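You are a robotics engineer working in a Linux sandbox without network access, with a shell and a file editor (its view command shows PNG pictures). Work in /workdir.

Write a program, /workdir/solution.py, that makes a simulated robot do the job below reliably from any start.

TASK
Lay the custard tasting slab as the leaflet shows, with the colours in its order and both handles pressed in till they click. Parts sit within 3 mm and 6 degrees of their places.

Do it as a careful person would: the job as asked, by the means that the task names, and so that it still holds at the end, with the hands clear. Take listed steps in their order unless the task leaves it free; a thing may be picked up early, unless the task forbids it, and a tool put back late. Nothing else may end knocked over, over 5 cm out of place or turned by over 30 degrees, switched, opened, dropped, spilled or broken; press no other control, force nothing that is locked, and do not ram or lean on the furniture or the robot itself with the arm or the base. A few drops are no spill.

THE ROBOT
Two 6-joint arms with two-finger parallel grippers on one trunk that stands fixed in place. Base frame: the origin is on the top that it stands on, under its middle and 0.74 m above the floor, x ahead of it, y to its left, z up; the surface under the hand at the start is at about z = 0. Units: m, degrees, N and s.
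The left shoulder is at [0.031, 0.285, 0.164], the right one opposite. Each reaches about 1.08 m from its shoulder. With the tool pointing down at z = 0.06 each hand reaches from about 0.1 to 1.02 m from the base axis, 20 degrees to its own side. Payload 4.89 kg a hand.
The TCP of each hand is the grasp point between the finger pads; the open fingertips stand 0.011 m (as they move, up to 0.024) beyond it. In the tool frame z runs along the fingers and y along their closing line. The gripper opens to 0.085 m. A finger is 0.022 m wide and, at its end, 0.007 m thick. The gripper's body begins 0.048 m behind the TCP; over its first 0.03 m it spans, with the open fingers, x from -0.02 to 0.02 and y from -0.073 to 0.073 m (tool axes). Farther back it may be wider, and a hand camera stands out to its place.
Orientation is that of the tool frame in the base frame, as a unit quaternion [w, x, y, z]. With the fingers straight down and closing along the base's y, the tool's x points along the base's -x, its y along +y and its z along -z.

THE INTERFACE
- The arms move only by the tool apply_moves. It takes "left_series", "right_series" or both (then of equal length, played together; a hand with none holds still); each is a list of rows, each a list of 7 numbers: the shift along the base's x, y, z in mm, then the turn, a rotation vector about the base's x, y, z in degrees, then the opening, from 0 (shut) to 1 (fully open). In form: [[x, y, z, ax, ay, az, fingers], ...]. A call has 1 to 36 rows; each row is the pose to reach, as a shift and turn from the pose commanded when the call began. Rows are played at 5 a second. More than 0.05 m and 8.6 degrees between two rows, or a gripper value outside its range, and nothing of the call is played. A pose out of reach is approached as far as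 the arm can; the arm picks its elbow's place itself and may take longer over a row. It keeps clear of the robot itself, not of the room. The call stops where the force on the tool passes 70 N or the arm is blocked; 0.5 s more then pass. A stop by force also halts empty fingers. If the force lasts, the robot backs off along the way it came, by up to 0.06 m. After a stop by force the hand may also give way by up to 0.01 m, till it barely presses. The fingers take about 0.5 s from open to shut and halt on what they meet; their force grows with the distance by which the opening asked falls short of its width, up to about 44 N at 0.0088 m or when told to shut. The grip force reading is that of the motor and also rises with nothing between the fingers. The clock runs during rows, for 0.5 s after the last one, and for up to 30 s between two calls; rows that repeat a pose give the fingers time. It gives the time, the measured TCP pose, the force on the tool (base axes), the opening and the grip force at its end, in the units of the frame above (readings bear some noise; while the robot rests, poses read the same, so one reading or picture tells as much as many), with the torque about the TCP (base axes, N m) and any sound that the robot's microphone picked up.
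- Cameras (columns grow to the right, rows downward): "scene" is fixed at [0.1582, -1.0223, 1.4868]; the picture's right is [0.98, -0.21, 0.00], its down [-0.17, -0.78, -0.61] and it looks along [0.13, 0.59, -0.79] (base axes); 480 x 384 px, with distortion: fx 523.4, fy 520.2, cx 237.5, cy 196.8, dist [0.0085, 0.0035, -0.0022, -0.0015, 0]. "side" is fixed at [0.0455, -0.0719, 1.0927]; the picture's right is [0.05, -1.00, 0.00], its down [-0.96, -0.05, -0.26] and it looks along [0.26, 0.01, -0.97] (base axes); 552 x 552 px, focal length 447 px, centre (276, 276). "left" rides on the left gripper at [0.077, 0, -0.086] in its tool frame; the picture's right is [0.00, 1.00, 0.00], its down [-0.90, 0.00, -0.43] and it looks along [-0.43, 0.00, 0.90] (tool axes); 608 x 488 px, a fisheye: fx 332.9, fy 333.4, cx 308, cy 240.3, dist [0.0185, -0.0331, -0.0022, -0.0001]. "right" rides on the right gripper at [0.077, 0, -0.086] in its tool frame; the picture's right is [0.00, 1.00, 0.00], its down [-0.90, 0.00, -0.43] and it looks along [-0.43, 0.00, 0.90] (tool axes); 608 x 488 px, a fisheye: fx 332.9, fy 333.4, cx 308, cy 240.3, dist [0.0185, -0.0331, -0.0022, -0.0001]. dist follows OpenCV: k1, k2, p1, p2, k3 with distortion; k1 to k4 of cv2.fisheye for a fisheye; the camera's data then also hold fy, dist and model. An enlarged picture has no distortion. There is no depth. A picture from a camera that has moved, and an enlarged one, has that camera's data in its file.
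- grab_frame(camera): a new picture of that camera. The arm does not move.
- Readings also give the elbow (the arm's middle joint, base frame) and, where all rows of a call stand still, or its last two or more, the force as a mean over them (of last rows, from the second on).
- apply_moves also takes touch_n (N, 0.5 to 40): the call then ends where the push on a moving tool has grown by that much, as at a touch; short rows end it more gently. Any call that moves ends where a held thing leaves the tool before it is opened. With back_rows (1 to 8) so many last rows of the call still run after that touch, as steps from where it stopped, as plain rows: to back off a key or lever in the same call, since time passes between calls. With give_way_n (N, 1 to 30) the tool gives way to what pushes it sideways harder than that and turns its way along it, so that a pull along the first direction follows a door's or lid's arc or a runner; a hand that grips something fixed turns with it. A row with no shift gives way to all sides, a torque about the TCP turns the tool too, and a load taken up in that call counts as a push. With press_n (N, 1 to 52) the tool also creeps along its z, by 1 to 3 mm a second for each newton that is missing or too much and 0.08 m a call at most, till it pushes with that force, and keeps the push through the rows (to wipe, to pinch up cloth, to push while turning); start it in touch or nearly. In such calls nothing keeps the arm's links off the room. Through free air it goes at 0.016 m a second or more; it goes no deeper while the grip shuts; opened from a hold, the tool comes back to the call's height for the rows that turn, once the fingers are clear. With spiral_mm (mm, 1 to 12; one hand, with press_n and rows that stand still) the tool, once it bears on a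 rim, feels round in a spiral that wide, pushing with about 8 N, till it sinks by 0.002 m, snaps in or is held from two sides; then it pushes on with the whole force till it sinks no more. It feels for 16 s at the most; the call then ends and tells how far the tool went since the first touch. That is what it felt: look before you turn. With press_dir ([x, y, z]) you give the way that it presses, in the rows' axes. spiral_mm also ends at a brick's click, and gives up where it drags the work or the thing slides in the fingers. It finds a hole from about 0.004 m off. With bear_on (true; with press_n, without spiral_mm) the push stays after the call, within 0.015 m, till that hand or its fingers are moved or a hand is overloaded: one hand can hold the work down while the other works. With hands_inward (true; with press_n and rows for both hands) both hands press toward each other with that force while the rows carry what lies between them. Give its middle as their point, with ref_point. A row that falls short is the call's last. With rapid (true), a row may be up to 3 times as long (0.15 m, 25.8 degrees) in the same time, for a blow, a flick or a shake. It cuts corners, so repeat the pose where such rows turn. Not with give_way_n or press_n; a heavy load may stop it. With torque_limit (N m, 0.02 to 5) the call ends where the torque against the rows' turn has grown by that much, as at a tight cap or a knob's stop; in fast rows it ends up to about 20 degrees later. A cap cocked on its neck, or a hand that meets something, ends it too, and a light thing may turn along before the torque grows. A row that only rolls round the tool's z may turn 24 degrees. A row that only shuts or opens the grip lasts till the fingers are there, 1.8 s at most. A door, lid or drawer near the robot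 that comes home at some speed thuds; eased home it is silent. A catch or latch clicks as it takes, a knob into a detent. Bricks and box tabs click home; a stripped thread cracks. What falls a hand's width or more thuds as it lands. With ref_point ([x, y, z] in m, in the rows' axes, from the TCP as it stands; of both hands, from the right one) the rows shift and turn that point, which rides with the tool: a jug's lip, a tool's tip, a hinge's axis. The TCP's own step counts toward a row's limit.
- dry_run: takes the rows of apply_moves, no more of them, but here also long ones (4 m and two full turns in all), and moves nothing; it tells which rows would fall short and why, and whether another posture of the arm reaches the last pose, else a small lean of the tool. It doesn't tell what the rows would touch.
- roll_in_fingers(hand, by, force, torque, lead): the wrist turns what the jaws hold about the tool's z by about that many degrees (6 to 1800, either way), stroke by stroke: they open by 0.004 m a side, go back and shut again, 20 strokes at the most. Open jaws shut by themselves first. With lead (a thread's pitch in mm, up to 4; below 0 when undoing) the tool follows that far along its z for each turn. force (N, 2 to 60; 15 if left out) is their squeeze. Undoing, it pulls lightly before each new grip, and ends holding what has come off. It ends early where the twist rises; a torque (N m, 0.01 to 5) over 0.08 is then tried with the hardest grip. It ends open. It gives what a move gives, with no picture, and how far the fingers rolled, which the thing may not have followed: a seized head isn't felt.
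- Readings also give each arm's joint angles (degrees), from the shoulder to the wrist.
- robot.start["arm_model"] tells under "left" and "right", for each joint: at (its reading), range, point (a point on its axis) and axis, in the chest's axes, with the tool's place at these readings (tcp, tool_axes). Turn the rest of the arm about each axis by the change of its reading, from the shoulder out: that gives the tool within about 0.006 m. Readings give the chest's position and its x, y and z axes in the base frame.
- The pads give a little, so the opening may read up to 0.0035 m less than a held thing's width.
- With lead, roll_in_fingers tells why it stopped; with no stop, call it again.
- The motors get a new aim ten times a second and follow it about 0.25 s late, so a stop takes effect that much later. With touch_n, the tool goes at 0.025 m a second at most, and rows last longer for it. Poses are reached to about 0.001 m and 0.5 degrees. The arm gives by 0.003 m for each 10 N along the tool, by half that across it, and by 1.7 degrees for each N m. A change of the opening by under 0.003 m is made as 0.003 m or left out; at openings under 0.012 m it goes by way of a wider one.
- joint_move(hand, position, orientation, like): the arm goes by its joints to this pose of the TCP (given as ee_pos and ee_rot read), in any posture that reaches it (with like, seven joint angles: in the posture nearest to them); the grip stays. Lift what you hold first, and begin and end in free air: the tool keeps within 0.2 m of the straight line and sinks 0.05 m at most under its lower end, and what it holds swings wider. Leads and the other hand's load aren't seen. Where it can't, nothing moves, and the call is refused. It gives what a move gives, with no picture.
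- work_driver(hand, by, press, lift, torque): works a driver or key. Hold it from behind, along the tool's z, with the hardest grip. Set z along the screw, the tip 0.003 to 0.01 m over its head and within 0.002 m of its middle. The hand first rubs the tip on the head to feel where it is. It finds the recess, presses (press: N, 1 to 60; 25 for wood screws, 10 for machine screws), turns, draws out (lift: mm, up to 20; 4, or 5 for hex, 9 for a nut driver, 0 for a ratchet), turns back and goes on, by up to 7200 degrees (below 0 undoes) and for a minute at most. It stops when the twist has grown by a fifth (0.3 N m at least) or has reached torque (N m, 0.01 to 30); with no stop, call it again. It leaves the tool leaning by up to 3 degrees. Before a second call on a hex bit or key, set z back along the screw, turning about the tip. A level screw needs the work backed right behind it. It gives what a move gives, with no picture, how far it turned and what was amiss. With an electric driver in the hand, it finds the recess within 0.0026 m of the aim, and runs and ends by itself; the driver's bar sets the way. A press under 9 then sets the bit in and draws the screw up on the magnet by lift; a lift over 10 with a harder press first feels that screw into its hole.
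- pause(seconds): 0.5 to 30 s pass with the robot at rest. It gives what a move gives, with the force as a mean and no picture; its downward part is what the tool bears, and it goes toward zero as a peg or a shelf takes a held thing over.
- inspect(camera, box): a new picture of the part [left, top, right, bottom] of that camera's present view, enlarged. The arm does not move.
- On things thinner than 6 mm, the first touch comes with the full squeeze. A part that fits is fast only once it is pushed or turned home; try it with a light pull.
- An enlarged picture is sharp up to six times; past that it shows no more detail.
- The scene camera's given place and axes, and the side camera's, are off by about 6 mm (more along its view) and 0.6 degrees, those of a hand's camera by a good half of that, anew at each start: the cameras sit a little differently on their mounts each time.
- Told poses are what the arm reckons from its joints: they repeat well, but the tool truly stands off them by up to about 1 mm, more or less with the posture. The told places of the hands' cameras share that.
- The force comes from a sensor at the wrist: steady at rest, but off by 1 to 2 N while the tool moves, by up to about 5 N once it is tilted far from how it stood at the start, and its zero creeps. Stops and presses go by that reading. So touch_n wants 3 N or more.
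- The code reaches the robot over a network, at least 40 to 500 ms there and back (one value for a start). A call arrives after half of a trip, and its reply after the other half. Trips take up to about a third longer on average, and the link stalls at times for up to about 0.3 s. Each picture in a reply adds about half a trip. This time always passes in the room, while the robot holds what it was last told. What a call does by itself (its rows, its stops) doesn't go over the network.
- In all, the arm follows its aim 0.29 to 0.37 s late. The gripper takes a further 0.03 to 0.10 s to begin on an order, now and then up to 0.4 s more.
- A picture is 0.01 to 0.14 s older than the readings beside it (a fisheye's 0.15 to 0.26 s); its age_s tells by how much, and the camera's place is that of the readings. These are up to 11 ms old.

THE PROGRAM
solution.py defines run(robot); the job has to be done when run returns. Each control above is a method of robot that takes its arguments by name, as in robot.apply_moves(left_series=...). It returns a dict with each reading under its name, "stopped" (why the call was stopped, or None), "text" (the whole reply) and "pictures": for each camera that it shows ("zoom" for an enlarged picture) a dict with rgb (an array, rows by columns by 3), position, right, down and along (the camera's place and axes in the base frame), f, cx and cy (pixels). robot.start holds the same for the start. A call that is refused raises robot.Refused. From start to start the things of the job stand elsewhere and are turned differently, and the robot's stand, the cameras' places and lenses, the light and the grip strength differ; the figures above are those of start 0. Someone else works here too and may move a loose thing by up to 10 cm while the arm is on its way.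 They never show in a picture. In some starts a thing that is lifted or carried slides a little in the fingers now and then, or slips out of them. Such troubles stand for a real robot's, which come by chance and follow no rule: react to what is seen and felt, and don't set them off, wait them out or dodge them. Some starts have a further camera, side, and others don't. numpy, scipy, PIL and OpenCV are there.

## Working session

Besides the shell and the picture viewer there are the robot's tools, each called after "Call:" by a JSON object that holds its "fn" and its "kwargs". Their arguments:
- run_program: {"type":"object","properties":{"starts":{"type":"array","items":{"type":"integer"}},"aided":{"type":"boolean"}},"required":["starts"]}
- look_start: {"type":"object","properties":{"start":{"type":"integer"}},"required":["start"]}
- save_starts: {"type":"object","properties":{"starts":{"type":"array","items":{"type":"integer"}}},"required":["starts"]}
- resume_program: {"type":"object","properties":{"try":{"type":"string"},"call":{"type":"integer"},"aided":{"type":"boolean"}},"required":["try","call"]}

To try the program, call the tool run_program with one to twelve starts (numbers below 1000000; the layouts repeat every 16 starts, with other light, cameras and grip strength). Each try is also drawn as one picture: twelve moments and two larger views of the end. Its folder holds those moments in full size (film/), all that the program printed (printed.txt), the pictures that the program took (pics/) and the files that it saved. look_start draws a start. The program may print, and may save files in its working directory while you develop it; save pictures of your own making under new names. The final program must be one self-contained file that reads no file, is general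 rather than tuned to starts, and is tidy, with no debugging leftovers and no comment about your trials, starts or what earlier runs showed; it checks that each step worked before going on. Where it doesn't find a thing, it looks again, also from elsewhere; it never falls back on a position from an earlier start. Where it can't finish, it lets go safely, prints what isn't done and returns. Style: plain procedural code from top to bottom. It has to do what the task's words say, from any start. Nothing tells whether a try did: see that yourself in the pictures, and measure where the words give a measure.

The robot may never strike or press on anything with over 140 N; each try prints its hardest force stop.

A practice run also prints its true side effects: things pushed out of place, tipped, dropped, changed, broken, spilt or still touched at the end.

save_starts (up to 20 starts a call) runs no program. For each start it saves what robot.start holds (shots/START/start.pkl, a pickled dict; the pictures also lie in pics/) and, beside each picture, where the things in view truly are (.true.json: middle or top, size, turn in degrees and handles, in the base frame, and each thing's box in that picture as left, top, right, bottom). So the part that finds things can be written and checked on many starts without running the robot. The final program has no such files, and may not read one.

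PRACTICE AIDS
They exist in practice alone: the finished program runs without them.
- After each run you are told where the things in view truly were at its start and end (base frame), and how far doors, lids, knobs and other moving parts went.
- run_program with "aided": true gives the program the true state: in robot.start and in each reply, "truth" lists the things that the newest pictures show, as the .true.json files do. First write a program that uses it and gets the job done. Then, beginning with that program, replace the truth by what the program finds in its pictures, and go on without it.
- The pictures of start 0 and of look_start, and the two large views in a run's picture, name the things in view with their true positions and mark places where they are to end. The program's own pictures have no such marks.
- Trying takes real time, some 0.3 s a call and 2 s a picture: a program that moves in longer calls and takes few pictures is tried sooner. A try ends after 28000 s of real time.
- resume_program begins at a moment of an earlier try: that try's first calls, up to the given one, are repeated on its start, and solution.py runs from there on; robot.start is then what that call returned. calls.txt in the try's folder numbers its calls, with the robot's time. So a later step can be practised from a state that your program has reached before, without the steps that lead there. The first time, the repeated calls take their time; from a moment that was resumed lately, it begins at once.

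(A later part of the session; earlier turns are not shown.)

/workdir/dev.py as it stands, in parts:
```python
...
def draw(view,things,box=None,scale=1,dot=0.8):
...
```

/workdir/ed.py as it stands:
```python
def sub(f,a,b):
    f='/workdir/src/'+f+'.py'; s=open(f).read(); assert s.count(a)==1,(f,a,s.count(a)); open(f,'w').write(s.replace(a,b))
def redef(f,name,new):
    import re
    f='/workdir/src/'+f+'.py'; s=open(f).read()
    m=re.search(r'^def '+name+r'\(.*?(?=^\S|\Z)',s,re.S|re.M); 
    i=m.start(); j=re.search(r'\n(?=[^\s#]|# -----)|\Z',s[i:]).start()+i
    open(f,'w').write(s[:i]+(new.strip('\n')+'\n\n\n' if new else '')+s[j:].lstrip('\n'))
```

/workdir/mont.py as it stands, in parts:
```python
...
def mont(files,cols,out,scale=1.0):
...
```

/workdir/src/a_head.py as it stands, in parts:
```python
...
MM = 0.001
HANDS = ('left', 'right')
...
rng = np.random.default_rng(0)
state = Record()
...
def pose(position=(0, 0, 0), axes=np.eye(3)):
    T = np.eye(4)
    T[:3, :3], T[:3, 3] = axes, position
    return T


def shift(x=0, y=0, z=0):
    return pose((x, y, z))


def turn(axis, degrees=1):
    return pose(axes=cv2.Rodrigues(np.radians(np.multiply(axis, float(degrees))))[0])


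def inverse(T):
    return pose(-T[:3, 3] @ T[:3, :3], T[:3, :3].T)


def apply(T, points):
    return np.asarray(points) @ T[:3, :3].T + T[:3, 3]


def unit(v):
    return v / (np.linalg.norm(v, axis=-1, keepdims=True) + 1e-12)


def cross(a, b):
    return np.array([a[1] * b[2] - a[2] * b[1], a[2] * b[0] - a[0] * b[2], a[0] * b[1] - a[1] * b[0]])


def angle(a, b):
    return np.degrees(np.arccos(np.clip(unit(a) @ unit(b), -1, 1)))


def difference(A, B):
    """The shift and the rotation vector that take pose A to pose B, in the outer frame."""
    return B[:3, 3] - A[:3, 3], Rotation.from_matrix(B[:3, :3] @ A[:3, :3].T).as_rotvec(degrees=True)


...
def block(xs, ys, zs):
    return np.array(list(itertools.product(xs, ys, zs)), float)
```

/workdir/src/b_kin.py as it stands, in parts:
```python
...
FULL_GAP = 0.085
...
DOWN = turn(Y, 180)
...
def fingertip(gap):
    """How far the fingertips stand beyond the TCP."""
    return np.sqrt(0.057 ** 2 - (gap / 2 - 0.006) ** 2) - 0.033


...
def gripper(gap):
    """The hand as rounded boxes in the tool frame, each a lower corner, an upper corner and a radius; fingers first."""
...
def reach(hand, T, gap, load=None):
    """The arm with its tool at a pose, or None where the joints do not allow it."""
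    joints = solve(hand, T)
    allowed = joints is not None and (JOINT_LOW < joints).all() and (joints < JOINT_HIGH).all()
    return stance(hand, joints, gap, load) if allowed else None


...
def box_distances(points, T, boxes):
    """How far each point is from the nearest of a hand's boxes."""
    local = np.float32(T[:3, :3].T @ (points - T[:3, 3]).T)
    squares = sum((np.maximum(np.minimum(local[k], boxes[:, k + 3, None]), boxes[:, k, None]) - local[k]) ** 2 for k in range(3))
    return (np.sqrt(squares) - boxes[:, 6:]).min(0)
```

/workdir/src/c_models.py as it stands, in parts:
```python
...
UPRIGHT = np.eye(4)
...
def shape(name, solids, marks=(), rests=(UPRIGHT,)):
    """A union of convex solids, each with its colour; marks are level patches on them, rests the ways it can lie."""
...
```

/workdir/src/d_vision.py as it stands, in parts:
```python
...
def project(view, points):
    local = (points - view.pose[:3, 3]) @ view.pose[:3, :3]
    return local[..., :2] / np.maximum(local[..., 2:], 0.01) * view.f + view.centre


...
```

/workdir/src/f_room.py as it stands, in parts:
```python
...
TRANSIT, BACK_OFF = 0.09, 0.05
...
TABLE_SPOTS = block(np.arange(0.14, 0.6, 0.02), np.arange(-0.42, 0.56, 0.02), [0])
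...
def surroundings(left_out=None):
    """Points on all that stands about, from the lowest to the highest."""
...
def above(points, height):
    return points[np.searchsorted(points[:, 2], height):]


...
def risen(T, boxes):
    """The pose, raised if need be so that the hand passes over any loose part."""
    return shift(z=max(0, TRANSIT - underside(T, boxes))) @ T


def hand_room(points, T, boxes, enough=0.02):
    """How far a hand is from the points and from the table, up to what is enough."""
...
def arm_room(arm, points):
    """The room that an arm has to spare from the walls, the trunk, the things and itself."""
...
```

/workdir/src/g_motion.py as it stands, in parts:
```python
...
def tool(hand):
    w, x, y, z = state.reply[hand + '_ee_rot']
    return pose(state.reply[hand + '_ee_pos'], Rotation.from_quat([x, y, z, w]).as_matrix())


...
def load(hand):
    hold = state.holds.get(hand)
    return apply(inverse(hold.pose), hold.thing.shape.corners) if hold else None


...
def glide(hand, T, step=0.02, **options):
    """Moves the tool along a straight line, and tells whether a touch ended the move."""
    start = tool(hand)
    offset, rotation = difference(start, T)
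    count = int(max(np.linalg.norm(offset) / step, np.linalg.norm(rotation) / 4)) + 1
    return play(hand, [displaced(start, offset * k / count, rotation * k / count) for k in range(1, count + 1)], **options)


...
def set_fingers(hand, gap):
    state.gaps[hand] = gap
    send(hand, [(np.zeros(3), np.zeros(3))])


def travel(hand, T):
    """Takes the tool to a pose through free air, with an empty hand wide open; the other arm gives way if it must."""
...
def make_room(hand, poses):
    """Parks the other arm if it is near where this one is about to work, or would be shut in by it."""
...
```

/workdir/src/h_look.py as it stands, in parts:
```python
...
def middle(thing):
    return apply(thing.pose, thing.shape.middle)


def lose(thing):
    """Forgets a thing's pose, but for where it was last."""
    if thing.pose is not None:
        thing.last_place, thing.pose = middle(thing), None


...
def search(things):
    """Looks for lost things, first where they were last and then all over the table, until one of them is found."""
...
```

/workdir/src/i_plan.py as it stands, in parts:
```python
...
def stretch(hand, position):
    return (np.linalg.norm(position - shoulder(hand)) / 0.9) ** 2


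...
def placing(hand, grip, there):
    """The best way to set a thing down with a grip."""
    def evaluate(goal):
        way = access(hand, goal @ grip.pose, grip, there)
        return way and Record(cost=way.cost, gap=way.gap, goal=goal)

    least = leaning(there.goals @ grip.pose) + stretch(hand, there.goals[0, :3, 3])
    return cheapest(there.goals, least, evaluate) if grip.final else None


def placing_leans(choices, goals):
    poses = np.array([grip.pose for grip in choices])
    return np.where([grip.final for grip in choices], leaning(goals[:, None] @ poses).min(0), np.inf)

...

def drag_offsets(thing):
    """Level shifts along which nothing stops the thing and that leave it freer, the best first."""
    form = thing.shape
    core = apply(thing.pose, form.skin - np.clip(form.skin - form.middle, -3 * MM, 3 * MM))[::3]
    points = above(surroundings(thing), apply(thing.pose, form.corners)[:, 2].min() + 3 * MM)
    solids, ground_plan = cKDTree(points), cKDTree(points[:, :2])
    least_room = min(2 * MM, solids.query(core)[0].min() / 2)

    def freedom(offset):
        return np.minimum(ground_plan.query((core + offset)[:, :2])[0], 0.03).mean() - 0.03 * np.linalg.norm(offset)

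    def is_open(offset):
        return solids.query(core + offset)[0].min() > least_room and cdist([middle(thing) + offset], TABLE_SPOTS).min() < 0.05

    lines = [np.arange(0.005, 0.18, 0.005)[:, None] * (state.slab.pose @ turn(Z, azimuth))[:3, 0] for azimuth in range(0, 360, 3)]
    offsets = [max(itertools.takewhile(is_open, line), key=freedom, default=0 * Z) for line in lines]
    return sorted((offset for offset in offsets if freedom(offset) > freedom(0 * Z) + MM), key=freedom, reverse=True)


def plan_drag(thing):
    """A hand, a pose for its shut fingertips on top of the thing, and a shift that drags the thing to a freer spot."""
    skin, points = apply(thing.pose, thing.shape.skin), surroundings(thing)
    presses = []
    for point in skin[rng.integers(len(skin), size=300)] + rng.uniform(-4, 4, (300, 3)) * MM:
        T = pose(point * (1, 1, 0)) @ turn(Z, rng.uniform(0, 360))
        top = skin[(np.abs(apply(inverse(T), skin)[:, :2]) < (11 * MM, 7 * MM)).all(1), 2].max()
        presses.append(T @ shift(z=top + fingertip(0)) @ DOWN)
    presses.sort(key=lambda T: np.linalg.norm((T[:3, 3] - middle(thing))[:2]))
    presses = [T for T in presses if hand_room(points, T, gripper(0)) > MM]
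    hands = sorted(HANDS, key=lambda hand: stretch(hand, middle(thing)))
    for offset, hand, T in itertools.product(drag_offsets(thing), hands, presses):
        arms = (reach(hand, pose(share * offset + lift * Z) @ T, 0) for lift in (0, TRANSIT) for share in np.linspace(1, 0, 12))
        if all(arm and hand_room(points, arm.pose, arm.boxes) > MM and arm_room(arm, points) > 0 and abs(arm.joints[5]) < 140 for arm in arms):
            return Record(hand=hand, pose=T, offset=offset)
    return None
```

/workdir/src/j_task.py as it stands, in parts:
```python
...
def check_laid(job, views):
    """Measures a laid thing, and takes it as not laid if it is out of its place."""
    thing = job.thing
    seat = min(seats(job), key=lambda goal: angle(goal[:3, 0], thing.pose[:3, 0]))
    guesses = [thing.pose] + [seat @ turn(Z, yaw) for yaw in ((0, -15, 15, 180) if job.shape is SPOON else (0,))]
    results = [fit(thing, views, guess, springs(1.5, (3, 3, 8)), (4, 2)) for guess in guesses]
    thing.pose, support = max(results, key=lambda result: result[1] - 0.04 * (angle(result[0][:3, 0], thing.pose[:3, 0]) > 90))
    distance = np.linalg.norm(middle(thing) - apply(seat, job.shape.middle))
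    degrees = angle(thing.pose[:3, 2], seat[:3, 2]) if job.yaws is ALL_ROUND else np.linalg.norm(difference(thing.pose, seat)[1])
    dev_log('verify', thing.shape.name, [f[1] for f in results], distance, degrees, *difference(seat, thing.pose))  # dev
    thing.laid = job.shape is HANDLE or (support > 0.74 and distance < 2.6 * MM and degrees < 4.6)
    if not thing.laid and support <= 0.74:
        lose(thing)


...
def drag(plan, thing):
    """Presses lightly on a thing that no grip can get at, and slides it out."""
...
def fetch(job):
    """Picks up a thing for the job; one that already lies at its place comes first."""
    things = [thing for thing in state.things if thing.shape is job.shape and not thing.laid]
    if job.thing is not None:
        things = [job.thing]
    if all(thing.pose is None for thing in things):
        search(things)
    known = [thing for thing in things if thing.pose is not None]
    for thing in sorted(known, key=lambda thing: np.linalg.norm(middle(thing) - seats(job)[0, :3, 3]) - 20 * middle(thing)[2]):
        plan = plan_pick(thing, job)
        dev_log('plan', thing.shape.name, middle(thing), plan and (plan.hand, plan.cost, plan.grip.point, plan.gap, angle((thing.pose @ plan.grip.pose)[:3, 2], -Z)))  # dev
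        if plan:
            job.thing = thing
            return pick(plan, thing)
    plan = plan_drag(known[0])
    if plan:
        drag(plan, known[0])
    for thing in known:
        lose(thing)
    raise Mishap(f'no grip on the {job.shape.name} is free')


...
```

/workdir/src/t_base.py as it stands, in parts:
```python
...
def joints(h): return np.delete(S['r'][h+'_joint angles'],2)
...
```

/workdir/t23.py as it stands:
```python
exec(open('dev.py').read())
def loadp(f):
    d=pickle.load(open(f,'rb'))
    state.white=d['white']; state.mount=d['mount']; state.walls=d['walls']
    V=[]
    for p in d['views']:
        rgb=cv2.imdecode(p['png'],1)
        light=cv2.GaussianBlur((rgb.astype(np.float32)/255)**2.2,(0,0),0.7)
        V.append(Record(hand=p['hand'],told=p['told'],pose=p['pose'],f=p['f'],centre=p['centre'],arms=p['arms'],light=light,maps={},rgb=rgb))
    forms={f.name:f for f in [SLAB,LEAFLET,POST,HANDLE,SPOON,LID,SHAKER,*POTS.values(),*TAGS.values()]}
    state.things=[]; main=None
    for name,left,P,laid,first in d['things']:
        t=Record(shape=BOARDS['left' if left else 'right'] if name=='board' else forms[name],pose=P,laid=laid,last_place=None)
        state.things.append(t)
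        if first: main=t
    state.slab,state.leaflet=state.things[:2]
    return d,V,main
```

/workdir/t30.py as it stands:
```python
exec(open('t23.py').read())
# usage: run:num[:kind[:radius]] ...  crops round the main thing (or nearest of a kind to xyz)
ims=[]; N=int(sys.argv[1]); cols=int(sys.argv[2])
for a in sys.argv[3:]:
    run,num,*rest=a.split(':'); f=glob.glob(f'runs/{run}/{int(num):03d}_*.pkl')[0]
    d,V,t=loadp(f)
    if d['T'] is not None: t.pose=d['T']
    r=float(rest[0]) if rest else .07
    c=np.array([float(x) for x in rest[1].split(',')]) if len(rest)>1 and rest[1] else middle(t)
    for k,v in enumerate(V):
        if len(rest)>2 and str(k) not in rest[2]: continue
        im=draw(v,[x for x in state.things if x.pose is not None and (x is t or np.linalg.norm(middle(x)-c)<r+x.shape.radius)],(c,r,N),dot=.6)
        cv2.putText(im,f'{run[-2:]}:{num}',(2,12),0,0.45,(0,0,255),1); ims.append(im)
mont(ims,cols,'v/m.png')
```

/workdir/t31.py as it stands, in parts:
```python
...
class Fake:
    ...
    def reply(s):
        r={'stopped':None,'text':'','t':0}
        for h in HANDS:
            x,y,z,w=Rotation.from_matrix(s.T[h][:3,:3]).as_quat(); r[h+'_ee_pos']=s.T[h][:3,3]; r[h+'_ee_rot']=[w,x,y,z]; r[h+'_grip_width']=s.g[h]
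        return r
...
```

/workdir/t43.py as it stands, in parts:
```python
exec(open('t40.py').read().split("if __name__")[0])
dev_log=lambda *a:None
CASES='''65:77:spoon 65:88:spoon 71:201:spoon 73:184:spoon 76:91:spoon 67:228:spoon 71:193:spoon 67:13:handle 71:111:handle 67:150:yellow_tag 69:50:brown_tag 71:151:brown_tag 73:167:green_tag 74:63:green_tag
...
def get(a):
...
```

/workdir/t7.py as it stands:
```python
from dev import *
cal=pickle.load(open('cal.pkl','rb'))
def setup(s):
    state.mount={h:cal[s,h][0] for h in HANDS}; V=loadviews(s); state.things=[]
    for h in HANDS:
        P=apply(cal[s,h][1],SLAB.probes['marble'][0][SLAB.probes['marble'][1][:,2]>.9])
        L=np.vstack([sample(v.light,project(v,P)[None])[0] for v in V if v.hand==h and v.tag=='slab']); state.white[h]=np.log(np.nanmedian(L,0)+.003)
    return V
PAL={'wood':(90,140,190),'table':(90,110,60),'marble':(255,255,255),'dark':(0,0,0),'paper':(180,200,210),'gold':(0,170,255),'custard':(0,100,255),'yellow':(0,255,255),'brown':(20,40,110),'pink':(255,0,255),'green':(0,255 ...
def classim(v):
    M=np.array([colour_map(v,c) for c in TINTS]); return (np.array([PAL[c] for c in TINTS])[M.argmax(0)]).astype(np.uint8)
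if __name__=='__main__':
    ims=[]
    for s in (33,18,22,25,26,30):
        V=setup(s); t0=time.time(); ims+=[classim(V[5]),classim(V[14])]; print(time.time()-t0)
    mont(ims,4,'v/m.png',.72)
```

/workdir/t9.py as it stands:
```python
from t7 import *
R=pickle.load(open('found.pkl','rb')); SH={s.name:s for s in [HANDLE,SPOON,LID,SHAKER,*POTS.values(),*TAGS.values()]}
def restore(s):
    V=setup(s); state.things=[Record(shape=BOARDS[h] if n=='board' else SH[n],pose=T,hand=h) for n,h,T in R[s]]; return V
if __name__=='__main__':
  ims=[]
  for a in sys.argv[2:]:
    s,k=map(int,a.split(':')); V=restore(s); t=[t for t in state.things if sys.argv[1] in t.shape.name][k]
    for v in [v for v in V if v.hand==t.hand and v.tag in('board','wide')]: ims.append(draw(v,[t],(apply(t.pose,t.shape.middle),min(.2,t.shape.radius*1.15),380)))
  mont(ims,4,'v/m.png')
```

```bash
cd /workdir && cp -r src src_bak5
cat > p12.py <<'E'
from ed import *
redef('i_plan','plan_drag','''
def push_starts(thing, points):
    """Poses for the shut fingertips close beside the thing, each with the way that they face it."""
    skin, starts = apply(thing.pose, thing.shape.skin), []
    for point in skin[rng.integers(len(skin), size=4000)]:
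        facing, (spin, depth, width) = turn(Z, rng.uniform(0, 360)), rng.choice([(0, 11, 7), (90, 7, 11)])
        behind = shift(-(depth + 4) * MM, rng.uniform(3 - width, width - 3) * MM, fingertip(0) - 2 * MM)
        T = pose(point) @ facing @ behind @ turn(Z, spin) @ DOWN
        if box_distances(skin, T, gripper(0)).min() > 2 * MM and hand_room(points, T, gripper(0)) > 1.2 * MM:
            starts.append((T, facing[:3, 0]))
    return starts


def plan_push(thing):
    """A hand, a pose for its shut fingertips beside the thing, and a shift that pushes the thing to a freer spot."""
    points = surroundings(thing)
    starts, hands = push_starts(thing, points), sorted(HANDS, key=lambda hand: stretch(hand, middle(thing)))
    for offset in free_shifts(thing):
        suited = [T for T, facing in starts if angle(facing, offset) < 30]
        suited.sort(key=lambda T: abs(cross(middle(thing) - T[:3, 3], unit(offset))[2]) + 3 * T[2, 3])
        offset = offset + 4 * MM * unit(offset)
        for hand, T, flip in itertools.product(hands, suited[:12], (UPRIGHT, turn(Z, 180))):
            arms = (reach(hand, pose(share * offset + lift * Z) @ T @ flip, 0) for lift in (0, TRANSIT) for share in np.linspace(1, 0, 12))
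            if all(arm and abs(arm.joints[5]) < 140 and hand_room(points, arm.pose, arm.boxes) > MM and arm_room(arm, points) > 0 for arm in arms):
                return Record(hand=hand, pose=T @ flip, offset=offset)
    return None
''')
sub('i_plan','def drag_offsets(thing):','def free_shifts(thing):')
sub('i_plan','evaluate)\n\n\n\n\ndef free','evaluate)\n\n\ndef free')
redef('j_task','drag','''
def push(plan, thing):
    """Slides a thing that no grip can get at out into the open."""
    hand, T = plan.hand, plan.pose
    make_room(hand, [T, pose(plan.offset) @ T])
    travel(hand, risen(T, gripper(FULL_GAP)))
    set_fingers(hand, 0)
    lose(thing)
    glide(hand, shift(z=8 * MM) @ T, 0.006, touch_n=4) or glide(hand, T, 0.002, touch_n=4)
    dev_log('push down', *difference(T, tool(hand)), state.reply[hand + '_contact_force'], state.reply['stopped'] is not None)  # dev
    start = tool(hand)
    glide(hand, pose(plan.offset) @ start, 0.004, touch_n=5)
    dev_log('push end', *difference(start, tool(hand)), state.reply[hand + '_contact_force'], plan.offset)  # dev
    thing.last_place += tool(hand)[:3, 3] - start[:3, 3]
    glide(hand, tool(hand) @ shift(z=-BACK_OFF), 0.012)
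''')
sub('j_task','''    plan = plan_drag(known[0])
    if plan:
        drag(plan, known[0])''','''    plan = plan_push(known[0])
    if plan:
        push(plan, known[0])''')
sub('j_task','''    guesses = [thing.pose] + [seat''','''    guesses = [shift(z=seat[2, 3] - thing.pose[2, 3]) @ thing.pose] + [seat''')
E
python p12.py; cat > t44.py <<'E'
exec(open("t43.py").read().split("\nif __name__")[0])
ims=[]
for a in sys.argv[1:]:
    t,V,job=get(a); t0=time.time(); O=free_shifts(t); t1=time.time(); S=push_starts(t,surroundings(t)); t2=time.time(); p=plan_push(t)
    print(a,len(O),len(S),p and (p.hand,apply(inverse(t.pose),p.pose[:3,3]-fingertip(0)*Z).round(4),'tip z',round(p.pose[2,3]-fingertip(0),4),p.offset.round(3)),'%.0f %.0f %.0f'%(t1-t0,t2-t1,time.time()-t2),flush=True)
    V[0].rgb=V[0].rgb.copy()
    if p:
        for u in project(V[0],apply(pose(p.offset)@t.pose,t.shape.skin[::3])): cv2.circle(V[0].rgb,(int(u[0]),int(u[1])),0,(0,255,255))
        for u in project(V[0],apply(p.pose,block((-.011,.011),(-.007,.007),[fingertip(0)]))): cv2.circle(V[0].rgb,(int(u[0]),int(u[1])),2,(255,0,0),-1)
    im=draw(V[0],[t],(middle(t),.14,360),dot=.6); cv2.putText(im,a,(2,12),0,0.45,(0,0,255),1); ims.append(im)
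mont(ims,5,'v/m.png')
E
export OMP_NUM_THREADS=1 OPENBLAS_NUM_THREADS=1; python t44.py 81:62:spoon 65:77:spoon 65:88:spoon 71:201:spoon 73:184:spoon 76:91:spoon 67:228:spoon 71:193:spoon 67:150:yellow_tag 69:50:brown_tag 71:151:brown_tag 73:167:green_tag 74:63:green_tag 67:13:handle 71:111:handle
```

```text
start81/062 spoon  0.1mm   0deg near 7 0.86/0.61/0.00 0.85/0.61/0.00 0.82/0.62/0.00 far 0.76/0.47/0.00 5s
81:62:spoon 59 29 ('left', array([ 0.006 , -0.0026,  0.0705]), 'tip z', np.float64(0.0016), array([-0.022, -0.044,  0.   ])) 1 0 2
65:77:spoon 68 49 ('right', array([0.0027, 0.    , 0.065 ]), 'tip z', np.float64(0.0139), array([-0.049, -0.006, -0.   ])) 0 0 1
65:88:spoon 4 16 None 0 1 1
71:201:spoon 8 81 ('right', array([0.0117, 0.0004, 0.0679]), 'tip z', np.float64(0.0264), array([-0.111, -0.024, -0.   ])) 0 0 1
73:184:spoon 10 40 None 0 0 1
76:91:spoon 13 43 None 0 0 1
67:228:spoon 1 0 None 0 0 0
71:193:spoon 11 37 None 0 0 1
67:150:yellow_tag 62 153 ('right', array([ 0.0245, -0.0123,  0.0217]), 'tip z', np.float64(0.0465), array([ 0.042, -0.011, -0.   ])) 0 0 1
69:50:brown_tag 62 8 None 1 0 2
71:151:brown_tag 4 4 None 0 0 0
73:167:green_tag 57 21 ('right', array([-0.0315, -0.0012,  0.0412]), 'tip z', np.float64(0.0273), array([-0.024,  0.016, -0.   ])) 1 0 2
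74:63:green_tag 68 168 ('right', array([-0.0131,  0.0167,  0.0148]), 'tip z', np.float64(0.009), array([-0.044,  0.006,  0.   ])) 1 1 1
67:13:handle 55 102 ('right', array([-0.0129,  0.0226, -0.03  ]), 'tip z', np.float64(0.0347), array([-0.023,  0.017,  0.   ])) 1 0 1
71:111:handle 58 137 ('right', array([-0.0165,  0.0291, -0.0098]), 'tip z', np.float64(0.0224), array([ 0.014, -0.052,  0.   ])) 1 0 1
```

View /workdir/v/m.png

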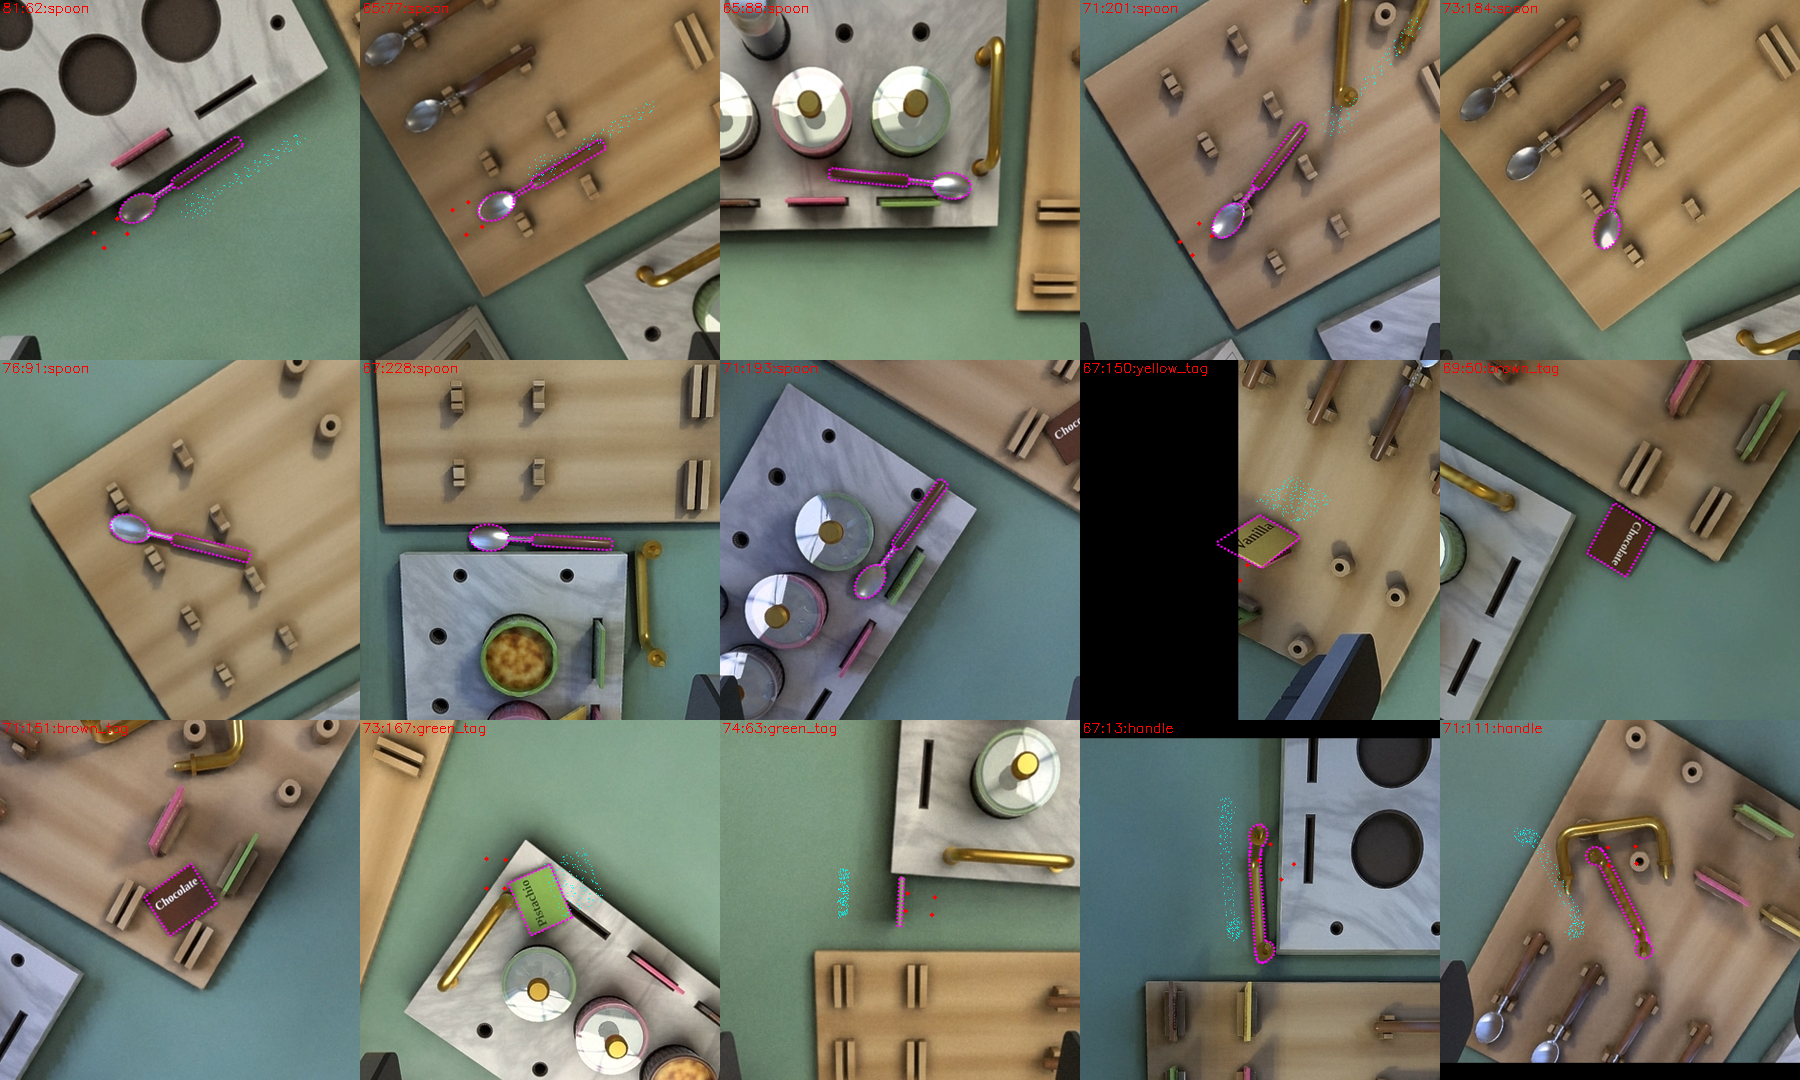

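```bash
cd /workdir && export OMP_NUM_THREADS=1 OPENBLAS_NUM_THREADS=1; python t43.py 81:62:spoon 65:77:spoon 65:88:spoon 71:201:spoon 73:184:spoon 76:91:spoon 67:228:spoon 71:193:spoon 67:150:yellow_tag 69:50:brown_tag 71:151:brown_tag 73:167:green_tag 74:63:green_tag 67:13:handle 71:111:handle
```

```text
81:62:spoon grips 2544 fit 2528 shut room 0 access 0 plan None 6s
65:77:spoon grips 2544 fit 2528 shut room 202 access 312 plan ('right', np.float64(4.0), array([  0.,   0., -50.]), 25, 0) 1s
65:88:spoon grips 2544 fit 2536 shut room 12 access 0 plan None 8s
71:201:spoon grips 2544 fit 2432 shut room 715 access 830 plan ('right', np.float64(4.0), array([0., 0., 0.]), 25, 33) 1s
73:184:spoon grips 2544 fit 2542 shut room 94 access 96 plan ('right', np.float64(9.7), array([0., 0., 0.]), 25, 0) 7s
76:91:spoon grips 2544 fit 2528 shut room 96 access 51 plan ('right', np.float64(9.5), array([ 0.,  0., -6.]), 14, 0) 5s
67:228:spoon grips 2544 fit 2540 shut room 0 access 0 plan None 6s
71:193:spoon grips 2544 fit 2526 shut room 220 access 420 plan ('right', np.float64(4.3), array([  0.,   0., -38.]), 25, 0) 2s
67:150:yellow_tag grips 96 fit 96 shut room 0 access 0 plan None 0s
69:50:brown_tag grips 336 fit 336 shut room 64 access 88 plan ('right', np.float64(8.0), array([-12.,   0.,  18.]), 40, 4) 2s
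71:151:brown_tag grips 336 fit 336 shut room 6 access 4 plan ('right', np.float64(8.5), array([-20.,   0.,  18.]), 40, 2) 1s
73:167:green_tag grips 336 fit 336 shut room 52 access 72 plan ('right', np.float64(6.5), array([0., 0., 7.]), 52, 5) 1s
74:63:green_tag grips 108 fit 108 shut room 59 access 72 plan ('right', np.float64(4.5), array([13.,  0., 10.]), 19, 15) 0s
67:13:handle grips 2648 fit 1750 shut room 713 access 1113 plan ('left', np.float64(7.8), array([  0.,  40., -34.]), 29, 15) 2s
71:111:handle grips 2648 fit 1712 shut room 881 access 1112 plan ('right', np.float64(6.2), array([ 0., 10.,  0.]), 17, 28) 2s
```

```bash
cd /workdir && cat > p13.py <<'E'
from ed import *
redef('i_plan','free_shifts','')
redef('i_plan','push_starts','''
def push_starts(thing, points):
    """Poses for the shut fingertips close beside the thing, each with directions to push in."""
    skin = apply(thing.pose, thing.shape.skin)
    for point in skin[rng.integers(len(skin), size=8000)]:
        facing, (spin, depth, width) = turn(Z, rng.uniform(0, 360)), rng.choice([(0, 11, 7), (90, 7, 11)])
        behind = shift(-(depth + 4) * MM, rng.uniform(3 - width, width - 3) * MM, fingertip(0) - 2 * MM)
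        T = pose(point) @ facing @ behind @ turn(Z, spin) @ DOWN
        if box_distances(skin, T, gripper(0)).min() > 2 * MM and hand_room(points, T, gripper(0)) > 0.6 * MM:
            for slant in (0, -6, 6, -15, 15, -28, 28):
                yield T, (facing @ turn(Z, slant))[:3, 0]
''')
redef('i_plan','plan_push','''
def plan_push(thing):
    """A hand, a pose for its shut fingertips beside the thing, and a shift that slides the thing to a freer spot or at least nudges it."""
    form, points = thing.shape, surroundings(thing)
    core = apply(thing.pose, form.skin - np.clip(form.skin - form.middle, -3 * MM, 3 * MM))[::3]
    higher = above(points, apply(thing.pose, form.corners)[:, 2].min() + 3 * MM)
    solids, ground_plan = cKDTree(higher), cKDTree(higher[:, :2])
    least_room = min(2 * MM, solids.query(core)[0].min() / 2)

    def is_open(offset):
        return solids.query(core + offset)[0].min() > least_room and cdist([middle(thing) + offset], TABLE_SPOTS).min() < 0.05

    def freedom(offset):
        return np.minimum(ground_plan.query((core + offset)[:, :2])[0], 0.03).mean() - 0.03 * np.linalg.norm(offset)

    pushes = []
    for T, direction in itertools.islice(push_starts(thing, points), 500):
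        line = np.arange(0.005, 0.15, 0.005)[:, None] * direction
        line = list(itertools.takewhile(lambda offset: hand_room(points, pose(offset) @ T, gripper(0)) > 0.6 * MM, line))
        if len(line) > 3:
            offset = max(list(itertools.takewhile(is_open, line))[3:], key=freedom, default=0 * Z)
            off_centre = abs(cross(middle(thing) - T[:3, 3], direction)[2])
            pushes.append((freedom(offset) - 0.05 * off_centre - 0.2 * T[2, 3] + rng.normal(0, MM), T, offset if offset.any() else line[3]))
    hands = sorted(HANDS, key=lambda hand: stretch(hand, middle(thing)))
    for (_, T, offset), hand, spin in itertools.product(sorted(pushes, key=lambda push: -push[0]), hands, (0, 180)):
        arms = (reach(hand, pose(moved + lift * Z) @ T @ turn(Z, spin), 0) for moved in (0 * Z, offset) for lift in (0, TRANSIT))
        if all(arm and abs(arm.joints[5]) < 140 and arm_room(arm, points) > 0 for arm in arms):
            return Record(hand=hand, pose=T @ turn(Z, spin), offset=offset)
    return None
''')
E
python p13.py; sed -i 's/O=free_shifts(t)/O=[]/; s/S=push_starts(t,surroundings(t))/S=list(push_starts(t,surroundings(t)))/' t44.py
export OMP_NUM_THREADS=1 OPENBLAS_NUM_THREADS=1; python t44.py 81:62:spoon 65:77:spoon 65:88:spoon 65:88:spoon 65:88:spoon 73:184:spoon 76:91:spoon 67:228:spoon 71:193:spoon 67:150:yellow_tag
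cat > t47.py <<'E'
exec(open('t23.py').read())
for r in sorted(glob.glob('runs/01[345]_start*')):
    fs=sorted(glob.glob(r+'/*_survey*.pkl'))
    if len(fs)<2: continue
    d=pickle.load(open(fs[1],'rb')); S=d['things'][0][2]; out=[]
    for name,left,P,*_ in d['things']:
        if name=='board' and P is not None:
            edge=apply(inverse(P)@S,block((-.178,.178),(-.085,.085),[0]))[:,:2]; g=np.max(np.abs(edge)-(.1175,.16),axis=1)
            out.append(np.sort(g)[:2]*1000)
    print(r[-2:],np.round(out).ravel(),end=' | ')
E
python t47.py
```

```text
81:62:spoon 0 504 ('left', array([ 0.0027, -0.0028,  0.0709]), 'tip z', np.float64(0.0027), array([-0.019, -0.041,  0.   ])) 0 1 3
65:77:spoon 0 952 ('right', array([-0.0015, -0.0011, -0.0659]), 'tip z', np.float64(0.0132), array([ 0.074, -0.009,  0.   ])) 0 1 7
65:88:spoon 0 210 ('right', array([-0.0059, -0.0011, -0.0649]), 'tip z', np.float64(0.025), array([-0.001, -0.09 ,  0.   ])) 0 1 3
65:88:spoon 0 217 ('right', array([-0.0197, -0.0068,  0.0506]), 'tip z', np.float64(0.0261), array([0.017, 0.01 , 0.   ])) 0 1 2
65:88:spoon 0 175 ('right', array([-0.0059, -0.0011, -0.0651]), 'tip z', np.float64(0.025), array([ 0.005, -0.019,  0.   ])) 0 1 2
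73:184:spoon 0 553 ('right', array([ 0.008 , -0.0065, -0.0685]), 'tip z', np.float64(0.0104), array([0.017, 0.011, 0.   ])) 0 1 4
76:91:spoon 0 693 ('right', array([-0.0184, -0.0046, -0.0206]), 'tip z', np.float64(0.0098), array([-0.006, -0.019,  0.   ])) 0 1 4
67:228:spoon 0 0 None 0 1 1
71:193:spoon 0 714 ('right', array([ 0.0176,  0.0086, -0.0172]), 'tip z', np.float64(0.0256), array([-0.02 , -0.004,  0.   ])) 0 1 15
67:150:yellow_tag 0 2261 ('right', array([ 0.0251, -0.0155, -0.0032]), 'tip z', np.float64(0.0455), array([0.039, 0.01 , 0.   ])) 0 1 3
49 [25. 27. 41. 45.] | 50 [18. 20. 49. 50.] | 51 [23. 24. 46. 46.] | 52 [57. 79. 22. 37.] | 53 [26. 33. 45. 48.] | 54 [38. 67. 37. 48.] | 55 [30. 37. 32. 40.] | 56 [16. 38. 33. 55.] | 57 [44. 85. 50. 68.] | 58 [49. 59. 26. 39.] | 59 [29. 34. 41. 42.] | 62 [59. 59. 37. 54.] | 64 [32. 36. 47. 51.] | 65 [25. 29. 42. 45.] | 66 [18. 20. 49. 50.] | 67 [23. 23. 46. 46.] | 68 [57. 78. 23. 37.] | 69 [26. 34. 45. 48.] | 70 [39. 67. 38. 48.] | 71 [29. 37. 33. 41.] | 73 [43. 84. 50. 68.] | 74 [50. 61. 26. 38.] | 76 [30. 33. 37. 40.] | 80 [35. 37. 48. 52.] | 81 [26. 28. 42. 45.] | 
```

```bash
cd /workdir && cat > t48.py <<'E'
import re,glob,numpy as np,sys
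A={True:[],False:[]}
for d in sorted(sum([glob.glob(f'runs/{p}_start*') for p in sys.argv[1:]],[])):
    L=open(d+'/log.txt').read().split('\n')
    for i,l in enumerate(L):
        m=re.search(r'verify spoon \(([^)]*)\)',l)
        if m:
            s=np.array(m.group(1).split(),float)
            if len(s)<5: continue
            nxt=[x for x in L[i:] if ' pic ' in x]
            fin='final' in nxt[0]
            A[fin].append((round(s[:4].max()-s[4],2),round(s[:4].max(),2),d[-2:],nxt[0].split()[-1][:3]))
for k in A:
    a=sorted(A[k]); print('final' if k else 'done',len(a),np.percentile([x[0] for x in a],[10,50,90]),[tuple(map(str,x)) for x in a[:12]])
E
python t48.py 013 014 015
```

```text
final 46 [0.04 0.07 0.09] [('0.03', '0.92', '76', '101'), ('0.03', '0.96', '81', '084'), ('0.04', '0.92', '68', '107'), ('0.04', '0.94', '67', '247'), ('0.04', '0.94', '69', '101'), ('0.04', '0.94', '80', '066'), ('0.04', '0.95', '64', '173'), ('0.05', '0.92', '74', '115'), ('0.05', '0.93', '74', '114'), ('0.05', '0.93', '81', '083'), ('0.05', '0.95', '71', '211'), ('0.05', '0.96', '67', '246')]
done 73 [0.04 0.11 0.15] [('-0.1', '0.86', '68', '087'), ('-0.09', '0.83', '69', '084'), ('-0.09', '0.85', '81', '043'), ('-0.07', '0.89', '74', '110'), ('-0.05', '0.89', '64', '153'), ('0.02', '0.76', '81', '040'), ('0.03', '0.93', '81', '059'), ('0.04', '0.78', '81', '039'), ('0.04', '0.97', '67', '241'), ('0.06', '0.92', '65', '072'), ('0.06', '0.96', '80', '048'), ('0.07', '0.93', '71', '181')]
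```

```bash
cd /workdir && export OMP_NUM_THREADS=1 OPENBLAS_NUM_THREADS=1; python t30.py 300 6 015_start81:36:0.07 015_start81:37:0.07 015_start81:39:0.07 015_start81:40:0.07 015_start81:43:0.07 015_start81:47:0.07 015_start81:34:0.07::012 015_start81:35:0.07; cat t8.py; cat t20.py | head -50
```

```text
from t7 import *
import dev
_fit=dev.fit; LOG=[]
def lfit(thing,views,*a,**k):
    r=_fit(thing,views,*a,**k); LOG.append((r[1],r[0])); return r
dev.fit=lfit
if __name__=='__main__':
  R={}
  for s in [int(a) for a in sys.argv[1:]] or STARTS:
    V=setup(s); t0=time.time(); line=''
    state.things=[Record(shape=POST,pose=shift(.06,y),hand='x') for y in (.42,-.42)]+[Record(shape=SLAB,pose=cal[s,'left'][1],hand='x')]
    for h,shapes in (('right',[(BOARDS['right'],1),(HANDLE,2),(SPOON,4)]+[(TAGS[c],1) for c in FLAVOURS]),('left',[(BOARDS['left'],1)]+[(POTS[c],1) for c in FLAVOURS]+[(LID,4),(SHAKER,1)])):
        W=[v for v in V if v.hand==h and v.tag in('board','wide')]
        for sh,n in shapes:
            T=[Record(shape=sh,pose=None,hand=h,last_place=None) for _ in range(n)]; state.things+=T; LOG.clear(); find(T,W)
            got=[t.pose for t in T if t.pose is not None]
            rest=[q for q,P in LOG if all(np.linalg.norm(apply(P,sh.middle)-apply(g,sh.middle))>.018 for g in got)]
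            line+=' %s%s[%s|%s]'%('!!!' if len(got)<n else '',sh.name[:2]+sh.name[-1],' '.join('%02d'%(q*100) for q,P in LOG if any(P is g for g in got)),'%02d'%(100*max(rest)) if rest else '')
    print(s,'%.0fs'%(time.time()-t0),line,flush=True)
    R[s]=[(t.shape.name,t.hand,t.pose) for t in state.things[3:]]
    cv2.imwrite(f'v/r{s}.png',draw(V[4],state.things,dot=.6)); cv2.imwrite(f'v/l{s}.png',draw(V[13],state.things,dot=.6))
  pickle.dump(R,open('found.pkl','wb'))
from t9 import *
import dev
def jobs():
    J=[Record(shape=HANDLE,place=shift(x*MM,0,.036),yaws=(0,180)) for x in HANDLE_XS]
    J+=[Record(shape=POTS[c],place=shift(x*MM,POT_Y*MM,-.008),yaws=ALL_ROUND) for c,x in zip(FLAVOURS,POT_XS)]
    J+=[Record(shape=LID,place=shift(x*MM,POT_Y*MM,.022),yaws=ALL_ROUND) for x in POT_XS]
    J+=[Record(shape=TAGS[c],place=shift(x*MM,SLOT_Y*MM,-.009),yaws=(0,180)) for c,x in zip(FLAVOURS,POT_XS)]
    J+=[Record(shape=SHAKER,place=shift(0,BACK_Y*MM,-.009),yaws=ALL_ROUND)]
    J+=[Record(shape=SPOON,place=shift(x*MM,BACK_Y*MM,.039),yaws=(0,)) for x in SPOON_XS]
    return J
def world(s):
    V=restore(s); state.slab=Record(shape=SLAB,pose=cal[s,'left'][1]); lf=Record(shape=LEAFLET,pose=None); find_leaflet(lf,V[12])
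    state.things+=[state.slab,lf]+[Record(shape=POST,pose=shift(.06,y)) for y in (.42,-.42)]
    state.walls=np.array([table_edge(V[13:17],np.array([(.45,y,0) for y in np.linspace(.3,.58,12)]),X)-.04,table_edge(V[13:17],np.array([(x,.45,0) for x in np.linspace(.2,.55,12)]),Y)])
    for t in state.things: t.laid=False
def desc(T): return 't%02d r%02d'%(angle(T[:3,2],-Z),abs(90-angle(T[:3,1],Z)))
if __name__=='__main__':
  for s in [int(a) for a in sys.argv[1:]] or STARTS:
    world(s); print('start',s,state.walls.round(3)); out=[]
    for job in jobs():
        C=[t for t in state.things if t.shape is job.shape and not t.laid and t.pose is not None]
        if not C: continue
        t=min(C,key=lambda t:np.linalg.norm(middle(t)-seats(job)[0,:3,3])); t0=time.time(); p=plan_pick(t,job)
        if p is None: print('  NONE',t.shape.name,middle(t).round(3),'%.1fs'%(time.time()-t0))
        else:
            sc=destination(t,job); d=placing(p.hand,p.grip,sc)
            txt='%s %s %.1f %s g%d %s'%(t.shape.name,p.hand[0],p.cost,(p.grip.point*1e3).round()[1:],round((p.gap-p.grip.width)*1e3),desc(t.pose@p.grip.pose))
            if d: txt+=' > %s %.1f'%(desc(d.goal@p.grip.pose),d.cost)
            if not d or d.cost>3:
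                h=handing_over(p.hand,p.grip,t,sc)
                txt+=' HO %s %s'%((h.grip.point*1e3).round()[1:],desc(seats(job)[0]@h.grip.pose)) if h else ' noHO'
            if p.cost>1.6 or time.time()-t0>3: print('  ',txt,'%.1fs'%(time.time()-t0),flush=True)
        t.pose=seats(job)[0]; t.laid=True
```

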